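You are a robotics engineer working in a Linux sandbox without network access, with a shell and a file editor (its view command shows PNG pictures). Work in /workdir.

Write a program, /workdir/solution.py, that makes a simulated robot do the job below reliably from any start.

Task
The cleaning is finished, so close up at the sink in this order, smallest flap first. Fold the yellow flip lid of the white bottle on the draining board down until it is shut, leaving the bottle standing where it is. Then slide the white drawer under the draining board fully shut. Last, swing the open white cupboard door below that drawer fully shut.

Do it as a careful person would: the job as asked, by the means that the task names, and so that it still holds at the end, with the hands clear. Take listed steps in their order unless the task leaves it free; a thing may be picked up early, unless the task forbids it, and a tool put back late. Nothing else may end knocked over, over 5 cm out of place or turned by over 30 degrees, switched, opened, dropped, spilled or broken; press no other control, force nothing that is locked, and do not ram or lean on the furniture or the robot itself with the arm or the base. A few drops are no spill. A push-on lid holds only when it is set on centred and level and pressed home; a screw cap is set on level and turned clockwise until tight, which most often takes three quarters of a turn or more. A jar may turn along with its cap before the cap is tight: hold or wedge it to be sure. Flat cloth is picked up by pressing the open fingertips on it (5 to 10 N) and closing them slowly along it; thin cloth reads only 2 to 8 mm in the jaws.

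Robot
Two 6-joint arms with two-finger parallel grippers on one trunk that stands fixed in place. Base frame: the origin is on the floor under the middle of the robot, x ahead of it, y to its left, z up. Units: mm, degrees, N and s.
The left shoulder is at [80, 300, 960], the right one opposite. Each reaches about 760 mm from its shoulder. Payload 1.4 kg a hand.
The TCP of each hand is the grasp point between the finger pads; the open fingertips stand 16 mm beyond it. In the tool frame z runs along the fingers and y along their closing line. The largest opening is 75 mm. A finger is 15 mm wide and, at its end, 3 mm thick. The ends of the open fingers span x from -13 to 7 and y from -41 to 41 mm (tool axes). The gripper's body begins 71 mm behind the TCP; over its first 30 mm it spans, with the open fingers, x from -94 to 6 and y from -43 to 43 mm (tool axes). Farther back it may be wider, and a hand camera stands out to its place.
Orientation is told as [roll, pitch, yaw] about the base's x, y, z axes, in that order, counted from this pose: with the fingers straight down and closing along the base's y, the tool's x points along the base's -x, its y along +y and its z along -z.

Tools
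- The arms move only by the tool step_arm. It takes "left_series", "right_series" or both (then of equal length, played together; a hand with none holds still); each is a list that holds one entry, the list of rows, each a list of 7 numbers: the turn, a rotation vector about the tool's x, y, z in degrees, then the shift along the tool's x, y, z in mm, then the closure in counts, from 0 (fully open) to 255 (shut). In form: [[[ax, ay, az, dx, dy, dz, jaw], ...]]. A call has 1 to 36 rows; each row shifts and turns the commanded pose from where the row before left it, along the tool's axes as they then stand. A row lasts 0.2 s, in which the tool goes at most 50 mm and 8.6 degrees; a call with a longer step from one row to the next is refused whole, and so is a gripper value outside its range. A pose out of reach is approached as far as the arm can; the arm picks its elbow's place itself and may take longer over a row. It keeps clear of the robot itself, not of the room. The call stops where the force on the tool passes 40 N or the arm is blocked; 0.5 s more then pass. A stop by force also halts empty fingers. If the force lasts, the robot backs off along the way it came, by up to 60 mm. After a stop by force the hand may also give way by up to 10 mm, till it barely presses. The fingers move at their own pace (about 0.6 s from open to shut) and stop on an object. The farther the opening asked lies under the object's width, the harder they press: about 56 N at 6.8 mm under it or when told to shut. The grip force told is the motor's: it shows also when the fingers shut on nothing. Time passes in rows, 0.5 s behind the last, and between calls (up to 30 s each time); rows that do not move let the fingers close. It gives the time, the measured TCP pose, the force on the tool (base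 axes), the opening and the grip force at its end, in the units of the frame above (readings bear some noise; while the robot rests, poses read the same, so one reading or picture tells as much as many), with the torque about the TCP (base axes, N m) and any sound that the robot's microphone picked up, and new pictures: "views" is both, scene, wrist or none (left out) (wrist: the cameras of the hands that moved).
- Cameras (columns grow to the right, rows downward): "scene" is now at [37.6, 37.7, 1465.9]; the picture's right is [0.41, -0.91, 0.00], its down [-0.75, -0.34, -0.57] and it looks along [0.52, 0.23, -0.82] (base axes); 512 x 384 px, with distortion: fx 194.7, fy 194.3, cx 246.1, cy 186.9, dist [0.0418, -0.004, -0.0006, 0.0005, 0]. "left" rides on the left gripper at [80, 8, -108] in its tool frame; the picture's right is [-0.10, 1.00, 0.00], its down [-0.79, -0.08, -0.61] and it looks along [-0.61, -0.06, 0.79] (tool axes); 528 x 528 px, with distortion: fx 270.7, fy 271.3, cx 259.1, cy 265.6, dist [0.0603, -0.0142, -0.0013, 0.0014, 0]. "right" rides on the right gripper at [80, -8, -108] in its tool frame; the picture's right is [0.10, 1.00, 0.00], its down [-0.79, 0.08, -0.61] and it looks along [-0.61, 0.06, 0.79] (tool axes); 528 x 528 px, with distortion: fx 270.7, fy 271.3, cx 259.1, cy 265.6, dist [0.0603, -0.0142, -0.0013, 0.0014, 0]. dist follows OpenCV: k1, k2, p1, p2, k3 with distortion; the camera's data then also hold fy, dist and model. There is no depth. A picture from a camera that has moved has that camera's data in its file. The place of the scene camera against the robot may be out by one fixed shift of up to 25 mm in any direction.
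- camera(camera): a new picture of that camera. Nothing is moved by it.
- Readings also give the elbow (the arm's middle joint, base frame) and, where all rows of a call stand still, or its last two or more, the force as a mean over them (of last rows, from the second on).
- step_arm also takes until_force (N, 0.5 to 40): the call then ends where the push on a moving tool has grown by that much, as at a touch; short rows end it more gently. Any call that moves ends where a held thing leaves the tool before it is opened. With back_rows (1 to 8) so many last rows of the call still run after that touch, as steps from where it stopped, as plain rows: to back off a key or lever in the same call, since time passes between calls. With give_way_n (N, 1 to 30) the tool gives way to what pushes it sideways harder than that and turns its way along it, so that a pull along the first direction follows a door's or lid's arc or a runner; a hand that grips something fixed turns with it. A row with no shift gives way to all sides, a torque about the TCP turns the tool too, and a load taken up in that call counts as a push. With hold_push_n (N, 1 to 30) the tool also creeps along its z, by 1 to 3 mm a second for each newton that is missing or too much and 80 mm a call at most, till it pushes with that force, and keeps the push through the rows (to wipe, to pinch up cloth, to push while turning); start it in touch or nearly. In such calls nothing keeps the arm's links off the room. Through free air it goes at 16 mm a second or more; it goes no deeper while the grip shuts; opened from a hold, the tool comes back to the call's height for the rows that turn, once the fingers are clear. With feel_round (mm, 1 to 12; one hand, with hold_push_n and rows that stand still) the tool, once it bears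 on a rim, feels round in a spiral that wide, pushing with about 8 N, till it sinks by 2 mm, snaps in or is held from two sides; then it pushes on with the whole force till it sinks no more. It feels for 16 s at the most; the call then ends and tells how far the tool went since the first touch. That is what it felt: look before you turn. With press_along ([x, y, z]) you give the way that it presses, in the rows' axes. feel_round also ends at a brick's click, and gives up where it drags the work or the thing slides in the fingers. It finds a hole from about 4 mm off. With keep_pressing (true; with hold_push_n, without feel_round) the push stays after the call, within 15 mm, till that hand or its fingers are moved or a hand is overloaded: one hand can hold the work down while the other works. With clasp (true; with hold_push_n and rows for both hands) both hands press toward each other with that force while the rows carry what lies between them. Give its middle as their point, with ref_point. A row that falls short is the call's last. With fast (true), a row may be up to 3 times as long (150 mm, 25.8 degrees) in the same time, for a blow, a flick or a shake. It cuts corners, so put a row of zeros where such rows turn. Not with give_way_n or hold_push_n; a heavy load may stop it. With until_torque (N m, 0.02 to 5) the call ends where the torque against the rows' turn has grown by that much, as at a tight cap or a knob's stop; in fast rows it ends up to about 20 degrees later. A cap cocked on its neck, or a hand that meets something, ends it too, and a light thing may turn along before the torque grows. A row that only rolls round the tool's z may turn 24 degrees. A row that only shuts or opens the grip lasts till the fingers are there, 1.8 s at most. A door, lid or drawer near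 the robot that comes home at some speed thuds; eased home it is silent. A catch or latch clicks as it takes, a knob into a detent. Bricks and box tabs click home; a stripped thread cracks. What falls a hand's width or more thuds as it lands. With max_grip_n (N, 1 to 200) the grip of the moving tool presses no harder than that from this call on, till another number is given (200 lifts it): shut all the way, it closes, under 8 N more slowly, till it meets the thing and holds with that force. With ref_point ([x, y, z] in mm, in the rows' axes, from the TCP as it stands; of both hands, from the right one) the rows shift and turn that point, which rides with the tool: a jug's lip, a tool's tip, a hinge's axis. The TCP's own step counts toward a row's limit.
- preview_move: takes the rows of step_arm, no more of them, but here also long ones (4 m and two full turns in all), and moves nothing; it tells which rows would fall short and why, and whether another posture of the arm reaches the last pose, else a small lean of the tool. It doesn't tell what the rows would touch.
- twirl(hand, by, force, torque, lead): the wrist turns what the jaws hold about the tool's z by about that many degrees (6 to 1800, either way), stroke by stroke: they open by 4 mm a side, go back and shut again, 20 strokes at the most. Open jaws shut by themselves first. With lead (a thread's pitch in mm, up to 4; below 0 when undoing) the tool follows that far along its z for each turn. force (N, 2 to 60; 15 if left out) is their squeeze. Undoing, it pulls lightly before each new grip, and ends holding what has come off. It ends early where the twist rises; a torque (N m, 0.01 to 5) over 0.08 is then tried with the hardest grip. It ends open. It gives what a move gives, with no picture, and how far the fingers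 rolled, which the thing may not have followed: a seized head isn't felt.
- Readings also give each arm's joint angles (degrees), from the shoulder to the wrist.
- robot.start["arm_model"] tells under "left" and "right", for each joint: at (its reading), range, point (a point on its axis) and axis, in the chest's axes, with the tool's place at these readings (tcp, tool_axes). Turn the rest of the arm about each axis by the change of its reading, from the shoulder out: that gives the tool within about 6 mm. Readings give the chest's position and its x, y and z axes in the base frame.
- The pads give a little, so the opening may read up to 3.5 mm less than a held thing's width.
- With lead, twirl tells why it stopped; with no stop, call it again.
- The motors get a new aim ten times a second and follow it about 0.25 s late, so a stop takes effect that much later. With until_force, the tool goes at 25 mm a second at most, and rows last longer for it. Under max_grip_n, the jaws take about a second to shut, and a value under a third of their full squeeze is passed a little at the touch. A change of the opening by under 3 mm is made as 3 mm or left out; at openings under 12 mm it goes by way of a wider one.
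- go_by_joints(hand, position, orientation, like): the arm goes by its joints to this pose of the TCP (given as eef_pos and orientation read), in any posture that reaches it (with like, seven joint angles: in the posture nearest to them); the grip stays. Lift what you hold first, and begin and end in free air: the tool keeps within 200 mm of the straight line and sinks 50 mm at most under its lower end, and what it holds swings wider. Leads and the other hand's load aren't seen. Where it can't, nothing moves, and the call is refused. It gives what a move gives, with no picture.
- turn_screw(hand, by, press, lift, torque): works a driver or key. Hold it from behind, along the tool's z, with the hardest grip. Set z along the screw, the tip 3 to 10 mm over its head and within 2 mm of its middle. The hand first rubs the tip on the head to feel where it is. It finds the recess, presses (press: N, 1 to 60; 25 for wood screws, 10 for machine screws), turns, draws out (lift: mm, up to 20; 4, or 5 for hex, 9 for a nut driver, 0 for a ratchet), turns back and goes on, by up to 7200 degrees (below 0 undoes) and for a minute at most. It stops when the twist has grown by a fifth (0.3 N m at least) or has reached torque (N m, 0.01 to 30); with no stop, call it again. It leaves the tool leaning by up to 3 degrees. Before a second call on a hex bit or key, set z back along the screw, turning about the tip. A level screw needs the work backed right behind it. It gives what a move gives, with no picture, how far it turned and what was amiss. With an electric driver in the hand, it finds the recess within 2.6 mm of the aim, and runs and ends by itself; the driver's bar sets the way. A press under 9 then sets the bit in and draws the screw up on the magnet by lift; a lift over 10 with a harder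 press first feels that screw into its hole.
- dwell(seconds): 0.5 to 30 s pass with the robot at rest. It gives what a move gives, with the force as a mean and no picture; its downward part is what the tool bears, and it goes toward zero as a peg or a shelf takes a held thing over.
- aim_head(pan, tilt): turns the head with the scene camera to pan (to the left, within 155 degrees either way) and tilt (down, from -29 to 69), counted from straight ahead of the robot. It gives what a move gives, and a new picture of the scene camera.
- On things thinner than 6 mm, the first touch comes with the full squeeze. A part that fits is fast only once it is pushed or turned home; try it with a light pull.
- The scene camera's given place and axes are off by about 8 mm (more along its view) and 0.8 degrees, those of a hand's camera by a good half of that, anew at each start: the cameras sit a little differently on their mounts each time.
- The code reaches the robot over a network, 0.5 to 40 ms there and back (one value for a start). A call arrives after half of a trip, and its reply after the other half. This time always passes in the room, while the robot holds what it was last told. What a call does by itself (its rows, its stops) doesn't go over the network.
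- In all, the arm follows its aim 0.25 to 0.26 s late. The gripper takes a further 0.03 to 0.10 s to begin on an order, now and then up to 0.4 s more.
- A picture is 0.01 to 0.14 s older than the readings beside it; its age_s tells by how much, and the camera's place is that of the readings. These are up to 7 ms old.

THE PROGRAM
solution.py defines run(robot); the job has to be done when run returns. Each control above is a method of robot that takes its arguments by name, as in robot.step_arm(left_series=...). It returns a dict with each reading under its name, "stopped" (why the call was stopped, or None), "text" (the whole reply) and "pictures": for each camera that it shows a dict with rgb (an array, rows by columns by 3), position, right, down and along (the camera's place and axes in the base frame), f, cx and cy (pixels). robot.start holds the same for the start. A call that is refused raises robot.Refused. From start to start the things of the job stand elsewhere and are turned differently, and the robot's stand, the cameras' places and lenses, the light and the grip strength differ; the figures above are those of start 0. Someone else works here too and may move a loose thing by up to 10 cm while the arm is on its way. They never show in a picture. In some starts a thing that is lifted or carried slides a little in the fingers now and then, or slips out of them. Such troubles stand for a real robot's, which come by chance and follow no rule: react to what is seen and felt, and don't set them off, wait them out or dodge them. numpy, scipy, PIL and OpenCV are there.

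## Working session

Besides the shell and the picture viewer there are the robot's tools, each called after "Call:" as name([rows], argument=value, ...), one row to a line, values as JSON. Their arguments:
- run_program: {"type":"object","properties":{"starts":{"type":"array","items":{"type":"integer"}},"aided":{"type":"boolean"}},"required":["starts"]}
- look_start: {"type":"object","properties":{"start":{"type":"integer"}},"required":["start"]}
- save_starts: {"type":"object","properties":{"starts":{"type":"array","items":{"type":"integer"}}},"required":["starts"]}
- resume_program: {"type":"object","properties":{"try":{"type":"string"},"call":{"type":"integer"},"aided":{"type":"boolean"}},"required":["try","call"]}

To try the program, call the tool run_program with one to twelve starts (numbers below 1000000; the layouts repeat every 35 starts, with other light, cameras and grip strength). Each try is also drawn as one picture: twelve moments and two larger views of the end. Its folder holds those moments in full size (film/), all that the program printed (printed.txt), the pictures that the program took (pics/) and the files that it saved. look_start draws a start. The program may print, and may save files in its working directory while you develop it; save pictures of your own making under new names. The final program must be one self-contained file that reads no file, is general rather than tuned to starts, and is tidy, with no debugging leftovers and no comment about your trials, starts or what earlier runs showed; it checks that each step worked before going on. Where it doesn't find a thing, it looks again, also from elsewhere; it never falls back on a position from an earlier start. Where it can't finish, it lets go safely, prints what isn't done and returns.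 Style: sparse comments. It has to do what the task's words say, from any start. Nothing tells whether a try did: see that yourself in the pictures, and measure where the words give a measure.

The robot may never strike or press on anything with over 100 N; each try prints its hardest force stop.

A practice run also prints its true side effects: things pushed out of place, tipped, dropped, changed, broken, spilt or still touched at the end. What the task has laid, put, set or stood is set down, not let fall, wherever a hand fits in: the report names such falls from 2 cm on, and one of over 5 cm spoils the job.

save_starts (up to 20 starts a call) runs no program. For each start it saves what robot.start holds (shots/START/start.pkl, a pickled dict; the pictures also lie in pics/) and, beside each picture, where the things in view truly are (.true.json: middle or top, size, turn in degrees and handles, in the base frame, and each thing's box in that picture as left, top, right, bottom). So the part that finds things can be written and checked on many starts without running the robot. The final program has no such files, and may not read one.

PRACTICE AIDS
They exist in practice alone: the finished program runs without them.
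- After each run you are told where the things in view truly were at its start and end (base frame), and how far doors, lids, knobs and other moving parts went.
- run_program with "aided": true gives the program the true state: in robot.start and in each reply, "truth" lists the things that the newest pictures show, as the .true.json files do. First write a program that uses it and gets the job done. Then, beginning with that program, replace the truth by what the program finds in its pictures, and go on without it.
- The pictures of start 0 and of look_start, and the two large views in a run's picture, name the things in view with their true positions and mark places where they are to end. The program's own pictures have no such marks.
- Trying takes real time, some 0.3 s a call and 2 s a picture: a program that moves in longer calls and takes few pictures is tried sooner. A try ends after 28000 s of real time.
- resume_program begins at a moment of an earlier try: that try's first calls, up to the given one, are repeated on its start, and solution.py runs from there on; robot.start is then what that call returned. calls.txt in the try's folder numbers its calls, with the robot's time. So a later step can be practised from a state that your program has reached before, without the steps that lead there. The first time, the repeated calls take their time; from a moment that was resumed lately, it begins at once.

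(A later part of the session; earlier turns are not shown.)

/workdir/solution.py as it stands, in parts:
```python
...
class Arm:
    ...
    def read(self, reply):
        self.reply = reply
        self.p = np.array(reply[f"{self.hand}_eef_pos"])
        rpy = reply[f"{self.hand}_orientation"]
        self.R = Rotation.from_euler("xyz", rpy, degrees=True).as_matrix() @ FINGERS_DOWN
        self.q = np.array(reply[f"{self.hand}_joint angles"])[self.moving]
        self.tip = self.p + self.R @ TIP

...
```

Call:
run_program(starts=[499975,499976,499982,499983,499985,499987,499989,499994,499999,500002,500007,500008], aided=false)

```text
start 499975: the program ran to its end; ended at 113 s after 53 calls; force stops 0; side effects: none; picture: runs/040_start499975/film.png
truly, at the start (base frame, mm): cream cleaner flip lid middle [528.0, 348.0, 1085.0], turned to 100.0 degrees (shut 0.0, open 150.0); sink drawer middle [578.0, 313.0, 734.0], slid to 60.0 (shut 0.0, open 334.0); sink left door middle [457.0, 204.0, 390.0], turned to 20.0 degrees (shut 0.0, open 95.0); sink plug middle [433.0, 338.0, 719.0], turned -135.0 degrees; cream cleaner middle [509.0, 368.0, 962.0], turned -135.0 degrees; glass cleaner trigger middle [560.0, 499.0, 1016.0], turned to -0.0 degrees (shut 0.0, open 22.0); glass cleaner middle [585.0, 516.0, 961.0], turned -55.0 degrees; dish brush middle [695.0, 288.0, 724.0], turned -135.0 degrees; bike cleaner middle [688.0, 442.0, 1001.0], turned -55.0 degrees; bike cleaner trigger middle [663.0, 424.0, 1096.0], turned to -0.0 degrees (shut 0.0, open 22.0); dresser right drawer middle [273.0, 710.0, 750.0], slid to 0.0 (shut 0.0, open 322.0)
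truly, at the end (base frame, mm): cream cleaner flip lid middle [509.0, 368.0, 1069.0], turned to -0.0 degrees (shut 0.0, open 150.0); sink drawer middle [620.0, 355.0, 734.0], slid to 0.0 (shut 0.0, open 334.0); sink left door middle [513.0, 247.0, 390.0], turned to 0.0 degrees (shut 0.0, open 95.0); descaler spray trigger middle [168.0, 785.0, 1062.0], turned to -0.0 degrees (shut 0.0, open 22.0); descaler spray middle [193.0, 802.0, 1000.0], turned -55.0 degrees; dresser right drawer middle [273.0, 710.0, 750.0], slid to 0.0 (shut 0.0, open 322.0); cream cleaner middle [509.0, 368.0, 962.0], turned -135.0 degrees; glass cleaner trigger middle [560.0, 499.0, 1016.0], turned to -0.0 degrees (shut 0.0, open 22.0); glass cleaner middle [585.0, 516.0, 961.0], turned -55.0 degrees; steel pot lid middle [513.0, 760.0, 911.0], turned -135.0 degrees
truly, parts that move: cream cleaner flip lid turns from 0 (shut) to 150 (open) degrees: 100 at the start, -0 to 100 on the way, -0 at the end; sink drawer slides from 0 (shut) to 334 (open) mm: 60 at the start, -0 to 60 on the way, 0 at the end; sink left door turns from 0 (shut) to 95 (open) degrees: 20 at the start, 0 to 20 on the way, 0 at the end; glass cleaner trigger turns from 0 (shut) to 22 (open) degrees: -0 at the start, -0 to -0 on the way, -0 at the end; bike cleaner trigger turns from 0 (shut) to 22 (open) degrees: -0 at the start, -0 to -0 on the way, -0 at the end; dresser right drawer slides from 0 (shut) to 322 (open) mm: 0 at the start, 0 to 0 on the way, 0 at the end; descaler spray trigger turns from 0 (shut) to 22 (open) degrees: -0 at the start, -0 to -0 on the way, -0 at the end; chain oil button slides from 0 (shut) to 4 (open) mm: -0 at the start, -0 to -0 on the way, -0 at the end
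The lid, the drawer and the door are shut.

start 499976: the program ran to its end; ended at 116 s after 56 calls; force stops 0; side effects: none; picture: runs/040_start499976/film.png
truly, at the start (base frame, mm): cream cleaner flip lid middle [694.0, -96.0, 1085.0], turned to 100.0 degrees (shut 0.0, open 150.0); sink drawer middle [666.0, -154.0, 734.0], slid to 60.0 (shut 0.0, open 334.0); sink left door middle [558.0, -33.0, 390.0], turned to 20.0 degrees (shut 0.0, open 95.0); dish brush middle [642.0, -270.0, 724.0], turned 135.0 degrees; cream cleaner middle [713.0, -76.0, 962.0], turned 135.0 degrees; bike cleaner middle [787.0, -255.0, 1001.0], turned -145.0 degrees; chain oil middle [781.0, -435.0, 970.0], turned -145.0 degrees; sink middle door middle [314.0, -375.0, 467.0], turned to 0.0 degrees (shut 0.0, open 95.0); bike cleaner trigger middle [769.0, -230.0, 1096.0], turned to -0.0 degrees (shut 0.0, open 22.0)
truly, at the end (base frame, mm): cream cleaner flip lid middle [713.0, -76.0, 1069.0], turned to -0.0 degrees (shut 0.0, open 150.0); sink drawer middle [709.0, -196.0, 734.0], slid to 0.0 (shut 0.0, open 334.0); sink left door middle [600.0, -89.0, 390.0], turned to -0.0 degrees (shut 0.0, open 95.0); tap spout middle [394.0, -784.0, 1055.0], turned to 0.0 degrees (shut -65.0, open 15.0); hot tap middle [502.0, -762.0, 915.0], turned to -0.0 degrees (shut 0.0, open 120.0); cold tap middle [416.0, -848.0, 915.0], turned to 0.0 degrees (shut 0.0, open 120.0)
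truly, parts that move: cream cleaner flip lid turns from 0 (shut) to 150 (open) degrees: 100 at the start, -0 to 100 on the way, -0 at the end; sink drawer slides from 0 (shut) to 334 (open) mm: 60 at the start, -0 to 60 on the way, 0 at the end; sink left door turns from 0 (shut) to 95 (open) degrees: 20 at the start, 0 to 20 on the way, -0 at the end; sink middle door turns from 0 (shut) to 95 (open) degrees: 0 at the start, 0 to 0 on the way, 0 at the end; bike cleaner trigger turns from 0 (shut) to 22 (open) degrees: -0 at the start, -0 to -0 on the way, -0 at the end; tap spout turns from -65 (shut) to 15 (open) degrees: 0 at the start, 0 to 0 on the way, 0 at the end; cold tap turns from 0 (shut) to 120 (open) degrees: 0 at the start, 0 to 0 on the way, 0 at the end; hot tap turns from 0 (shut) to 120 (open) degrees: -0 at the start, -0 to -0 on the way, -0 at the end
The lid, the drawer and the door are shut.

start 499982: the program ran to its end; ended at 114 s after 57 calls; force stops 0; side effects: none; picture: runs/040_start499982/film.png
truly, at the start (base frame, mm): cream cleaner flip lid middle [520.0, 481.0, 1085.0], turned to 100.0 degrees (shut 0.0, open 150.0); sink drawer middle [507.0, 384.0, 734.0], slid to 60.0 (shut 0.0, open 334.0); sink left door middle [387.0, 275.0, 390.0], turned to 20.0 degrees (shut 0.0, open 95.0); sink plug middle [362.0, 408.0, 719.0], turned -135.0 degrees; cream cleaner middle [501.0, 501.0, 962.0], turned -135.0 degrees; dish brush middle [624.0, 359.0, 724.0], turned -135.0 degrees; glass cleaner trigger middle [552.0, 631.0, 1016.0], turned to -0.0 degrees (shut 0.0, open 22.0); glass cleaner middle [577.0, 649.0, 961.0], turned -55.0 degrees; bike cleaner middle [679.0, 575.0, 1001.0], turned -55.0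 degrees; bike cleaner trigger middle [654.0, 557.0, 1096.0], turned to -0.0 degrees (shut 0.0, open 22.0); chain oil middle [788.0, 499.0, 970.0], turned -55.0 degrees
truly, at the end (base frame, mm): cream cleaner flip lid middle [500.0, 501.0, 1069.0], turned to -0.0 degrees (shut 0.0, open 150.0); sink drawer middle [550.0, 426.0, 734.0], slid to 0.0 (shut 0.0, open 334.0); sink left door middle [442.0, 318.0, 390.0], turned to 0.0 degrees (shut 0.0, open 95.0); cream cleaner middle [501.0, 501.0, 962.0], turned -135.0 degrees; dresser right drawer middle [203.0, 781.0, 750.0], slid to 0.0 (shut 0.0, open 322.0); descaler spray trigger middle [97.0, 856.0, 1062.0], turned to -0.0 degrees (shut 0.0, open 22.0); descaler spray middle [122.0, 873.0, 1000.0], turned -55.0 degrees; glass cleaner trigger middle [552.0, 631.0, 1016.0], turned to -0.0 degrees (shut 0.0, open 22.0)
truly, parts that move: cream cleaner flip lid turns from 0 (shut) to 150 (open) degrees: 100 at the start, -0 to 100 on the way, -0 at the end; sink drawer slides from 0 (shut) to 334 (open) mm: 60 at the start, -0 to 60 on the way, 0 at the end; sink left door turns from 0 (shut) to 95 (open) degrees: 20 at the start, 0 to 20 on the way, 0 at the end; glass cleaner trigger turns from 0 (shut) to 22 (open) degrees: -0 at the start, -0 to -0 on the way, -0 at the end; bike cleaner trigger turns from 0 (shut) to 22 (open) degrees: -0 at the start, -0 to -0 on the way, -0 at the end; descaler spray trigger turns from 0 (shut) to 22 (open) degrees: -0 at the start, -0 to -0 on the way, -0 at the end; dresser right drawer slides from 0 (shut) to 322 (open) mm: 0 at the start, 0 to 0 on the way, 0 at the end; chain oil button slides from 0 (shut) to 4 (open) mm: -0 at the start, -0 to -0 on the way,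 -0 at the end
The lid, the drawer and the door are shut.

start 499983: the program ran to its end; ended at 103 s after 54 calls; force stops 0; side effects: none; picture: runs/040_start499983/film.png
truly, at the start (base frame, mm): cream cleaner flip lid middle [481.0, 513.0, 1085.0], turned to 100.0 degrees (shut 0.0, open 150.0); sink drawer middle [472.0, 419.0, 734.0], slid to 60.0 (shut 0.0, open 334.0); sink left door middle [351.0, 311.0, 390.0], turned to 20.0 degrees (shut 0.0, open 95.0); sink plug middle [327.0, 444.0, 719.0], turned -135.0 degrees; dish brush middle [589.0, 394.0, 724.0], turned -135.0 degrees; bike cleaner middle [640.0, 606.0, 1001.0], turned -55.0 degrees; glass cleaner middle [538.0, 681.0, 961.0], turned -55.0 degrees; bike cleaner trigger middle [615.0, 589.0, 1096.0], turned to -0.0 degrees (shut 0.0, open 22.0); chain oil middle [753.0, 534.0, 970.0], turned -55.0 degrees
truly, at the end (base frame, mm): cream cleaner flip lid middle [461.0, 533.0, 1069.0], turned to -0.0 degrees (shut 0.0, open 150.0); sink drawer middle [514.0, 461.0, 734.0], slid to 0.0 (shut 0.0, open 334.0); sink left door middle [407.0, 353.0, 390.0], turned to 0.0 degrees (shut 0.0, open 95.0); cream cleaner middle [462.0, 532.0, 962.0], turned -135.0 degrees; glass cleaner trigger middle [513.0, 663.0, 1016.0], turned to -0.0 degrees (shut 0.0, open 22.0); dresser right drawer middle [167.0, 816.0, 750.0], slid to 0.0 (shut 0.0, open 322.0); descaler spray trigger middle [62.0, 891.0, 1062.0], turned to -0.0 degrees (shut 0.0, open 22.0); glass cleaner middle [538.0, 681.0, 961.0], turned -55.0 degrees; descaler spray middle [87.0, 908.0, 1000.0], turned -55.0 degrees
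truly, parts that move: cream cleaner flip lid turns from 0 (shut) to 150 (open) degrees: 100 at the start, -0 to 100 on the way, -0 at the end; sink drawer slides from 0 (shut) to 334 (open) mm: 60 at the start, -0 to 60 on the way, 0 at the end; sink left door turns from 0 (shut) to 95 (open) degrees: 20 at the start, 0 to 20 on the way, 0 at the end; bike cleaner trigger turns from 0 (shut) to 22 (open) degrees: -0 at the start, -0 to -0 on the way, -0 at the end; dresser right drawer slides from 0 (shut) to 322 (open) mm: 0 at the start, 0 to 0 on the way, 0 at the end; descaler spray trigger turns from 0 (shut) to 22 (open) degrees: -0 at the start, -0 to -0 on the way, -0 at the end; glass cleaner trigger turns from 0 (shut) to 22 (open) degrees: -0 at the start, -0 to -0 on the way, -0 at the end; chain oil button slides from 0 (shut) to 4 (open) mm: -0 at the start, -0 to -0 on the way, -0 at the end
The lid, the drawer and the door are shut.

start 499985: the program ran to its end; ended at 115 s after 55 calls; force stops 0; side effects: none; picture: runs/040_start499985/film.png
truly, at the start (base frame, mm): cream cleaner flip lid middle [761.0, -115.0, 1085.0], turned to 100.0 degrees (shut 0.0, open 150.0); sink drawer middle [666.0, -154.0, 734.0], slid to 60.0 (shut 0.0, open 334.0); sink left door middle [558.0, -33.0, 390.0], turned to 20.0 degrees (shut 0.0, open 95.0); dish brush middle [642.0, -270.0, 724.0], turned 135.0 degrees; chain oil middle [781.0, -435.0, 970.0], turned -145.0 degrees; sink middle door middle [314.0, -375.0, 467.0], turned to 0.0 degrees (shut 0.0, open 95.0); cream cleaner middle [781.0, -96.0, 962.0], turned 135.0 degrees; sink plug middle [691.0, -9.0, 719.0], turned 135.0 degrees
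truly, at the end (base frame, mm): cream cleaner flip lid middle [781.0, -96.0, 1069.0], turned to -0.0 degrees (shut 0.0, open 150.0); sink drawer middle [709.0, -196.0, 734.0], slid to 0.0 (shut 0.0, open 334.0); sink left door middle [600.0, -89.0, 390.0], turned to 0.0 degrees (shut 0.0, open 95.0); tap spout middle [394.0, -784.0, 1055.0], turned to 0.0 degrees (shut -65.0, open 15.0); hot tap middle [502.0, -762.0, 915.0], turned to -0.0 degrees (shut 0.0, open 120.0); cold tap middle [416.0, -848.0, 915.0], turned to 0.0 degrees (shut 0.0, open 120.0)
truly, parts that move: cream cleaner flip lid turns from 0 (shut) to 150 (open) degrees: 100 at the start, -0 to 100 on the way, -0 at the end; sink drawer slides from 0 (shut) to 334 (open) mm: 60 at the start, -0 to 60 on the way, 0 at the end; sink left door turns from 0 (shut) to 95 (open) degrees: 20 at the start, 0 to 20 on the way, 0 at the end; sink middle door turns from 0 (shut) to 95 (open) degrees: 0 at the start, 0 to 0 on the way, 0 at the end; tap spout turns from -65 (shut) to 15 (open) degrees: 0 at the start, 0 to 0 on the way, 0 at the end; cold tap turns from 0 (shut) to 120 (open) degrees: 0 at the start, 0 to 0 on the way, 0 at the end; hot tap turns from 0 (shut) to 120 (open) degrees: -0 at the start, -0 to -0 on the way, -0 at the end; bike cleaner trigger turns from 0 (shut) to 22 (open) degrees: -0 at the start, -0 to -0 on the way, -0 at the end
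The lid, the drawer and the door are shut.

start 499987: the program ran to its end; ended at 119 s after 61 calls; force stops 0; side effects: none; picture: runs/040_start499987/film.png
truly, at the start (base frame, mm): cream cleaner flip lid middle [783.0, 223.0, 1085.0], turned to 100.0 degrees (shut 0.0, open 150.0); sink drawer middle [780.0, 163.0, 734.0], slid to 60.0 (shut 0.0, open 334.0); sink left door middle [618.0, 171.0, 390.0], turned to 20.0 degrees (shut 0.0, open 95.0); cream cleaner middle [783.0, 250.0, 962.0], turned -180.0 degrees
truly, at the end (base frame, mm): cream cleaner flip lid middle [783.0, 250.0, 1069.0], turned to -0.0 degrees (shut 0.0, open 150.0); sink drawer middle [840.0, 163.0, 734.0], slid to 0.0 (shut 0.0, open 334.0); sink left door middle [687.0, 162.0, 390.0], turned to -0.0 degrees (shut 0.0, open 95.0)
truly, parts that move: cream cleaner flip lid turns from 0 (shut) to 150 (open) degrees: 100 at the start, -0 to 100 on the way, -0 at the end; sink drawer slides from 0 (shut) to 334 (open) mm: 60 at the start, -0 to 60 on the way, 0 at the end; sink left door turns from 0 (shut) to 95 (open) degrees: 20 at the start, 0 to 20 on the way, -0 at the end; glass cleaner trigger turns from 0 (shut) to 22 (open) degrees: -0 at the start, -0 to -0 on the way, -0 at the end; bike cleaner trigger turns from 0 (shut) to 22 (open) degrees: -0 at the start, -0 to -0 on the way, -0 at the end; chain oil button slides from 0 (shut) to 4 (open) mm: -0 at the start, -0 to -0 on the way, -0 at the end; sink middle door turns from 0 (shut) to 95 (open) degrees: 0 at the start, 0 to 0 on the way, 0 at the end
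The lid, the drawer and the door are shut.

start 499989: the program ran to its end; ended at 111 s after 55 calls; force stops 0; side effects: none; picture: runs/040_start499989/film.png
truly, at the start (base frame, mm): cream cleaner flip lid middle [468.0, 479.0, 1085.0], turned to 100.0 degrees (shut 0.0, open 150.0); sink drawer middle [507.0, 384.0, 734.0], slid to 60.0 (shut 0.0, open 334.0); sink left door middle [387.0, 275.0, 390.0], turned to 20.0 degrees (shut 0.0, open 95.0); sink plug middle [362.0, 408.0, 719.0], turned -135.0 degrees; cream cleaner middle [449.0, 499.0, 962.0], turned -135.0 degrees; dish brush middle [624.0, 359.0, 724.0], turned -135.0 degrees; bike cleaner middle [628.0, 573.0, 1001.0], turned -55.0 degrees; glass cleaner middle [525.0, 647.0, 961.0], turned -55.0 degrees; bike cleaner trigger middle [603.0, 555.0, 1096.0], turned to -0.0 degrees (shut 0.0, open 22.0); chain oil middle [788.0, 499.0, 970.0], turned -55.0 degrees
truly, at the end (base frame, mm): cream cleaner flip lid middle [449.0, 499.0, 1069.0], turned to -0.0 degrees (shut 0.0, open 150.0); sink drawer middle [550.0, 426.0, 734.0], slid to 0.0 (shut 0.0, open 334.0); sink left door middle [442.0, 318.0, 390.0], turned to 0.0 degrees (shut 0.0, open 95.0); cream cleaner middle [449.0, 499.0, 962.0], turned -135.0 degrees; glass cleaner trigger middle [500.0, 629.0, 1016.0], turned to -0.0 degrees (shut 0.0, open 22.0); dresser right drawer middle [203.0, 781.0, 750.0], slid to 0.0 (shut 0.0, open 322.0); descaler spray middle [122.0, 873.0, 1000.0], turned -55.0 degrees; glass cleaner middle [525.0, 647.0, 961.0], turned -55.0 degrees; steel pot lid middle [442.0, 831.0, 911.0], turned -135.0 degrees
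truly, parts that move: cream cleaner flip lid turns from 0 (shut) to 150 (open) degrees: 100 at the start, -0 to 100 on the way, -0 at the end; sink drawer slides from 0 (shut) to 334 (open) mm: 60 at the start, -0 to 60 on the way, 0 at the end; sink left door turns from 0 (shut) to 95 (open) degrees: 20 at the start, 0 to 20 on the way, 0 at the end; bike cleaner trigger turns from 0 (shut) to 22 (open) degrees: -0 at the start, -0 to -0 on the way, -0 at the end; dresser right drawer slides from 0 (shut) to 322 (open) mm: 0 at the start, 0 to 0 on the way, 0 at the end; glass cleaner trigger turns from 0 (shut) to 22 (open) degrees: -0 at the start, -0 to -0 on the way, -0 at the end; chain oil button slides from 0 (shut) to 4 (open) mm: -0 at the start, -0 to -0 on the way, -0 at the end; sink middle door turns from 0 (shut) to 95 (open) degrees: 0 at the start, 0 to 0 on the way, 0 at the end
The lid, the drawer and the door are shut.

start 499994: the program ran to its end; ended at 123 s after 61 calls; force stops 0; side effects: none; picture: runs/040_start499994/film.png
truly, at the start (base frame, mm): cream cleaner flip lid middle [696.0, -98.0, 1085.0], turned to 100.0 degrees (shut 0.0, open 150.0); sink drawer middle [666.0, -154.0, 734.0], slid to 60.0 (shut 0.0, open 334.0); sink left door middle [558.0, -33.0, 390.0], turned to 20.0 degrees (shut 0.0, open 95.0); dish brush middle [642.0, -270.0, 724.0], turned 135.0 degrees; cream cleaner middle [715.0, -78.0, 962.0], turned 135.0 degrees; bike cleaner middle [789.0, -257.0, 1001.0], turned -145.0 degrees; chain oil middle [781.0, -435.0, 970.0], turned -145.0 degrees; sink middle door middle [314.0, -375.0, 467.0], turned to 0.0 degrees (shut 0.0, open 95.0); bike cleaner trigger middle [771.0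, -232.0, 1096.0], turned to -0.0 degrees (shut 0.0, open 22.0); sink plug middle [691.0, -9.0, 719.0], turned 135.0 degrees
truly, at the end (base frame, mm): cream cleaner flip lid middle [715.0, -78.0, 1069.0], turned to -0.0 degrees (shut 0.0, open 150.0); sink drawer middle [709.0, -196.0, 734.0], slid to 0.0 (shut 0.0, open 334.0); sink left door middle [600.0, -89.0, 390.0], turned to 0.0 degrees (shut 0.0, open 95.0); hot tap middle [502.0, -762.0, 915.0], turned to -0.0 degrees (shut 0.0, open 120.0)
truly, parts that move: cream cleaner flip lid turns from 0 (shut) to 150 (open) degrees: 100 at the start, -0 to 100 on the way, -0 at the end; sink drawer slides from 0 (shut) to 334 (open) mm: 60 at the start, -0 to 60 on the way, 0 at the end; sink left door turns from 0 (shut) to 95 (open) degrees: 20 at the start, 0 to 20 on the way, 0 at the end; sink middle door turns from 0 (shut) to 95 (open) degrees: 0 at the start, 0 to 0 on the way, 0 at the end; bike cleaner trigger turns from 0 (shut) to 22 (open) degrees: -0 at the start, -0 to -0 on the way, -0 at the end; hot tap turns from 0 (shut) to 120 (open) degrees: -0 at the start, -0 to -0 on the way, -0 at the end; chain oil button slides from 0 (shut) to 4 (open) mm: -0 at the start, -0 to -0 on the way, -0 at the end; glass cleaner trigger turns from 0 (shut) to 22 (open) degrees: -0 at the start, -0 to -0 on the way, -0 at the end
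The lid, the drawer and the door are shut.

start 499999: the program ran to its end; ended at 124 s after 62 calls; force stops 0; side effects: none; picture: runs/040_start499999/film.png
truly, at the start (base frame, mm): cream cleaner flip lid middle [776.0, -171.0, 1085.0], turned to 100.0 degrees (shut 0.0, open 150.0); sink drawer middle [737.0, -154.0, 734.0], slid to 60.0 (shut 0.0, open 334.0); sink left door middle [629.0, -33.0, 390.0], turned to 20.0 degrees (shut 0.0, open 95.0); dish brush middle [712.0, -270.0, 724.0], turned 135.0 degrees; sink middle door middle [385.0, -375.0, 467.0], turned to 0.0 degrees (shut 0.0, open 95.0); cream cleaner middle [795.0, -152.0, 962.0], turned 135.0 degrees
truly, at the end (base frame, mm): cream cleaner flip lid middle [796.0, -152.0, 1069.0], turned to -0.0 degrees (shut 0.0, open 150.0); sink drawer middle [779.0, -196.0, 734.0], slid to 0.0 (shut 0.0, open 334.0); sink left door middle [671.0, -89.0, 390.0], turned to 0.0 degrees (shut 0.0, open 95.0); tap spout middle [465.0, -784.0, 1055.0], turned to 0.0 degrees (shut -65.0, open 15.0)
truly, parts that move: cream cleaner flip lid turns from 0 (shut) to 150 (open) degrees: 100 at the start, -0 to 100 on the way, -0 at the end; sink drawer slides from 0 (shut) to 334 (open) mm: 60 at the start, -0 to 60 on the way, 0 at the end; sink left door turns from 0 (shut) to 95 (open) degrees: 20 at the start, 0 to 20 on the way, 0 at the end; sink middle door turns from 0 (shut) to 95 (open) degrees: 0 at the start, 0 to 0 on the way, 0 at the end; tap spout turns from -65 (shut) to 15 (open) degrees: 0 at the start, 0 to 0 on the way, 0 at the end; bike cleaner trigger turns from 0 (shut) to 22 (open) degrees: -0 at the start, -0 to -0 on the way, -0 at the end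; chain oil button slides from 0 (shut) to 4 (open) mm: -0 at the start, -0 to -0 on the way, -0 at the end; glass cleaner trigger turns from 0 (shut) to 22 (open) degrees: -0 at the start, -0 to -0 on the way, -0 at the end
The lid, the drawer and the door are shut.

start 500002: the program ran to its end; ended at 115 s after 59 calls; force stops 0; side effects: none; picture: runs/040_start500002/film.png
truly, at the start (base frame, mm): cream cleaner flip lid middle [691.0, -94.0, 1085.0], turned to 100.0 degrees (shut 0.0, open 150.0); sink drawer middle [666.0, -154.0, 734.0], slid to 60.0 (shut 0.0, open 334.0); sink left door middle [558.0, -33.0, 390.0], turned to 20.0 degrees (shut 0.0, open 95.0); dish brush middle [642.0, -270.0, 724.0], turned 135.0 degrees; cream cleaner middle [711.0, -74.0, 962.0], turned 135.0 degrees; bike cleaner middle [785.0, -253.0, 1001.0], turned -145.0 degrees; chain oil middle [781.0, -435.0, 970.0], turned -145.0 degrees; bike cleaner trigger middle [767.0, -228.0, 1096.0], turned to -0.0 degrees (shut 0.0, open 22.0); sink middle door middle [314.0, -375.0, 467.0], turned to 0.0 degrees (shut 0.0, open 95.0)
truly, at the end (base frame, mm): cream cleaner flip lid middle [711.0, -74.0, 1069.0], turned to -0.0 degrees (shut 0.0, open 150.0); sink drawer middle [709.0, -196.0, 734.0], slid to 0.0 (shut 0.0, open 334.0); sink left door middle [600.0, -89.0, 390.0], turned to 0.0 degrees (shut 0.0, open 95.0); hot tap middle [502.0, -762.0, 915.0], turned to -0.0 degrees (shut 0.0, open 120.0)
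truly, parts that move: cream cleaner flip lid turns from 0 (shut) to 150 (open) degrees: 100 at the start, -0 to 100 on the way, -0 at the end; sink drawer slides from 0 (shut) to 334 (open) mm: 60 at the start, -0 to 60 on the way, 0 at the end; sink left door turns from 0 (shut) to 95 (open) degrees: 20 at the start, 0 to 20 on the way, 0 at the end; bike cleaner trigger turns from 0 (shut) to 22 (open) degrees: -0 at the start, -0 to -0 on the way, -0 at the end; sink middle door turns from 0 (shut) to 95 (open) degrees: 0 at the start, 0 to 0 on the way, 0 at the end; hot tap turns from 0 (shut) to 120 (open) degrees: -0 at the start, -0 to -0 on the way, -0 at the end; glass cleaner trigger turns from 0 (shut) to 22 (open) degrees: -0 at the start, -0 to -0 on the way, -0 at the end; chain oil button slides from 0 (shut) to 4 (open) mm: -0 at the start, -0 to -0 on the way, -0 at the end
The lid, the drawer and the door are shut.

start 500007: the program ran to its end; ended at 112 s after 56 calls; force stops 0; side effects: none; picture: runs/040_start500007/film.png
truly, at the start (base frame, mm): cream cleaner flip lid middle [745.0, 173.0, 1085.0], turned to 100.0 degrees (shut 0.0, open 150.0); sink drawer middle [630.0, 113.0, 734.0], slid to 60.0 (shut 0.0, open 334.0); sink left door middle [468.0, 121.0, 390.0], turned to 20.0 degrees (shut 0.0, open 95.0); cream cleaner middle [745.0, 200.0, 962.0], turned -180.0 degrees; dish brush middle [695.0, 12.0, 724.0], turned -180.0 degrees; sink middle door middle [537.0, -293.0, 467.0], turned to 0.0 degrees (shut 0.0, open 95.0); dresser right drawer middle [695.0, 609.0, 750.0], slid to 0.0 (shut 0.0, open 322.0)
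truly, at the end (base frame, mm): cream cleaner flip lid middle [745.0, 200.0, 1069.0], turned to -0.0 degrees (shut 0.0, open 150.0); sink drawer middle [690.0, 113.0, 734.0], slid to 0.0 (shut 0.0, open 334.0); sink left door middle [537.0, 112.0, 390.0], turned to 0.0 degrees (shut 0.0, open 95.0)
truly, parts that move: cream cleaner flip lid turns from 0 (shut) to 150 (open) degrees: 100 at the start, -0 to 100 on the way, -0 at the end; sink drawer slides from 0 (shut) to 334 (open) mm: 60 at the start, -0 to 60 on the way, 0 at the end; sink left door turns from 0 (shut) to 95 (open) degrees: 20 at the start, 0 to 20 on the way, 0 at the end; sink middle door turns from 0 (shut) to 95 (open) degrees: 0 at the start, 0 to 0 on the way, 0 at the end; dresser right drawer slides from 0 (shut) to 322 (open) mm: 0 at the start, 0 to 0 on the way, 0 at the end; bike cleaner trigger turns from 0 (shut) to 22 (open) degrees: -0 at the start, -0 to -0 on the way, -0 at the end; glass cleaner trigger turns from 0 (shut) to 22 (open) degrees: -0 at the start, -0 to -0 on the way, -0 at the end; chain oil button slides from 0 (shut) to 4 (open) mm: -0 at the start, -0 to -0 on the way, -0 at the end
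The lid, the drawer and the door are shut.

start 500008: the program ran to its end; ended at 108 s after 53 calls; force stops 0; side effects: none; picture: runs/040_start500008/film.png
truly, at the start (base frame, mm): cream cleaner flip lid middle [632.0, 452.0, 1085.0], turned to 100.0 degrees (shut 0.0, open 150.0); sink drawer middle [578.0, 313.0, 734.0], slid to 60.0 (shut 0.0, open 334.0); sink left door middle [457.0, 204.0, 390.0], turned to 20.0 degrees (shut 0.0, open 95.0); sink plug middle [433.0, 338.0, 719.0], turned -135.0 degrees; cream cleaner middle [612.0, 471.0, 962.0], turned -135.0 degrees; dish brush middle [695.0, 288.0, 724.0], turned -135.0 degrees; glass cleaner trigger middle [663.0, 602.0, 1016.0], turned to -0.0 degrees (shut 0.0, open 22.0); glass cleaner middle [688.0, 619.0, 961.0], turned -55.0 degrees; dresser right drawer middle [273.0, 710.0, 750.0], slid to 0.0 (shut 0.0, open 322.0)
truly, at the end (base frame, mm): cream cleaner flip lid middle [612.0, 471.0, 1069.0], turned to -0.0 degrees (shut 0.0, open 150.0); sink drawer middle [620.0, 355.0, 734.0], slid to 0.0 (shut 0.0, open 334.0); sink left door middle [513.0, 247.0, 390.0], turned to 0.0 degrees (shut 0.0, open 95.0); descaler spray trigger middle [168.0, 785.0, 1062.0], turned to -0.0 degrees (shut 0.0, open 22.0); descaler spray middle [193.0, 802.0, 1000.0], turned -55.0 degrees; dresser right drawer middle [273.0, 710.0, 750.0], slid to 0.0 (shut 0.0, open 322.0); cream cleaner middle [612.0, 471.0, 962.0], turned -135.0 degrees; steel pot lid middle [513.0, 760.0, 911.0], turned -135.0 degrees
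truly, parts that move: cream cleaner flip lid turns from 0 (shut) to 150 (open) degrees: 100 at the start, -0 to 100 on the way, -0 at the end; sink drawer slides from 0 (shut) to 334 (open) mm: 60 at the start, -0 to 60 on the way, 0 at the end; sink left door turns from 0 (shut) to 95 (open) degrees: 20 at the start, 0 to 20 on the way, 0 at the end; glass cleaner trigger turns from 0 (shut) to 22 (open) degrees: -0 at the start, -0 to -0 on the way, -0 at the end; dresser right drawer slides from 0 (shut) to 322 (open) mm: 0 at the start, 0 to 0 on the way, 0 at the end; descaler spray trigger turns from 0 (shut) to 22 (open) degrees: -0 at the start, -0 to -0 on the way, -0 at the end; bike cleaner trigger turns from 0 (shut) to 22 (open) degrees: -0 at the start, -0 to -0 on the way, -0 at the end; chain oil button slides from 0 (shut) to 4 (open) mm: -0 at the start, -0 to -0 on the way, -0 at the end
The lid, the drawer and the door are shut.
```

```bash
cd /workdir && cmp solution.py dev/final_v3.py && echo identical && wc -l solution.py && python3 -c "import ast;ast.parse(open('solution.py').read());print('parses')" && grep -nE "open\(|truth|pickle|imwrite|\.save\(" solution.py; echo done
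```

```text
identical
1052 solution.py
parses
done
```

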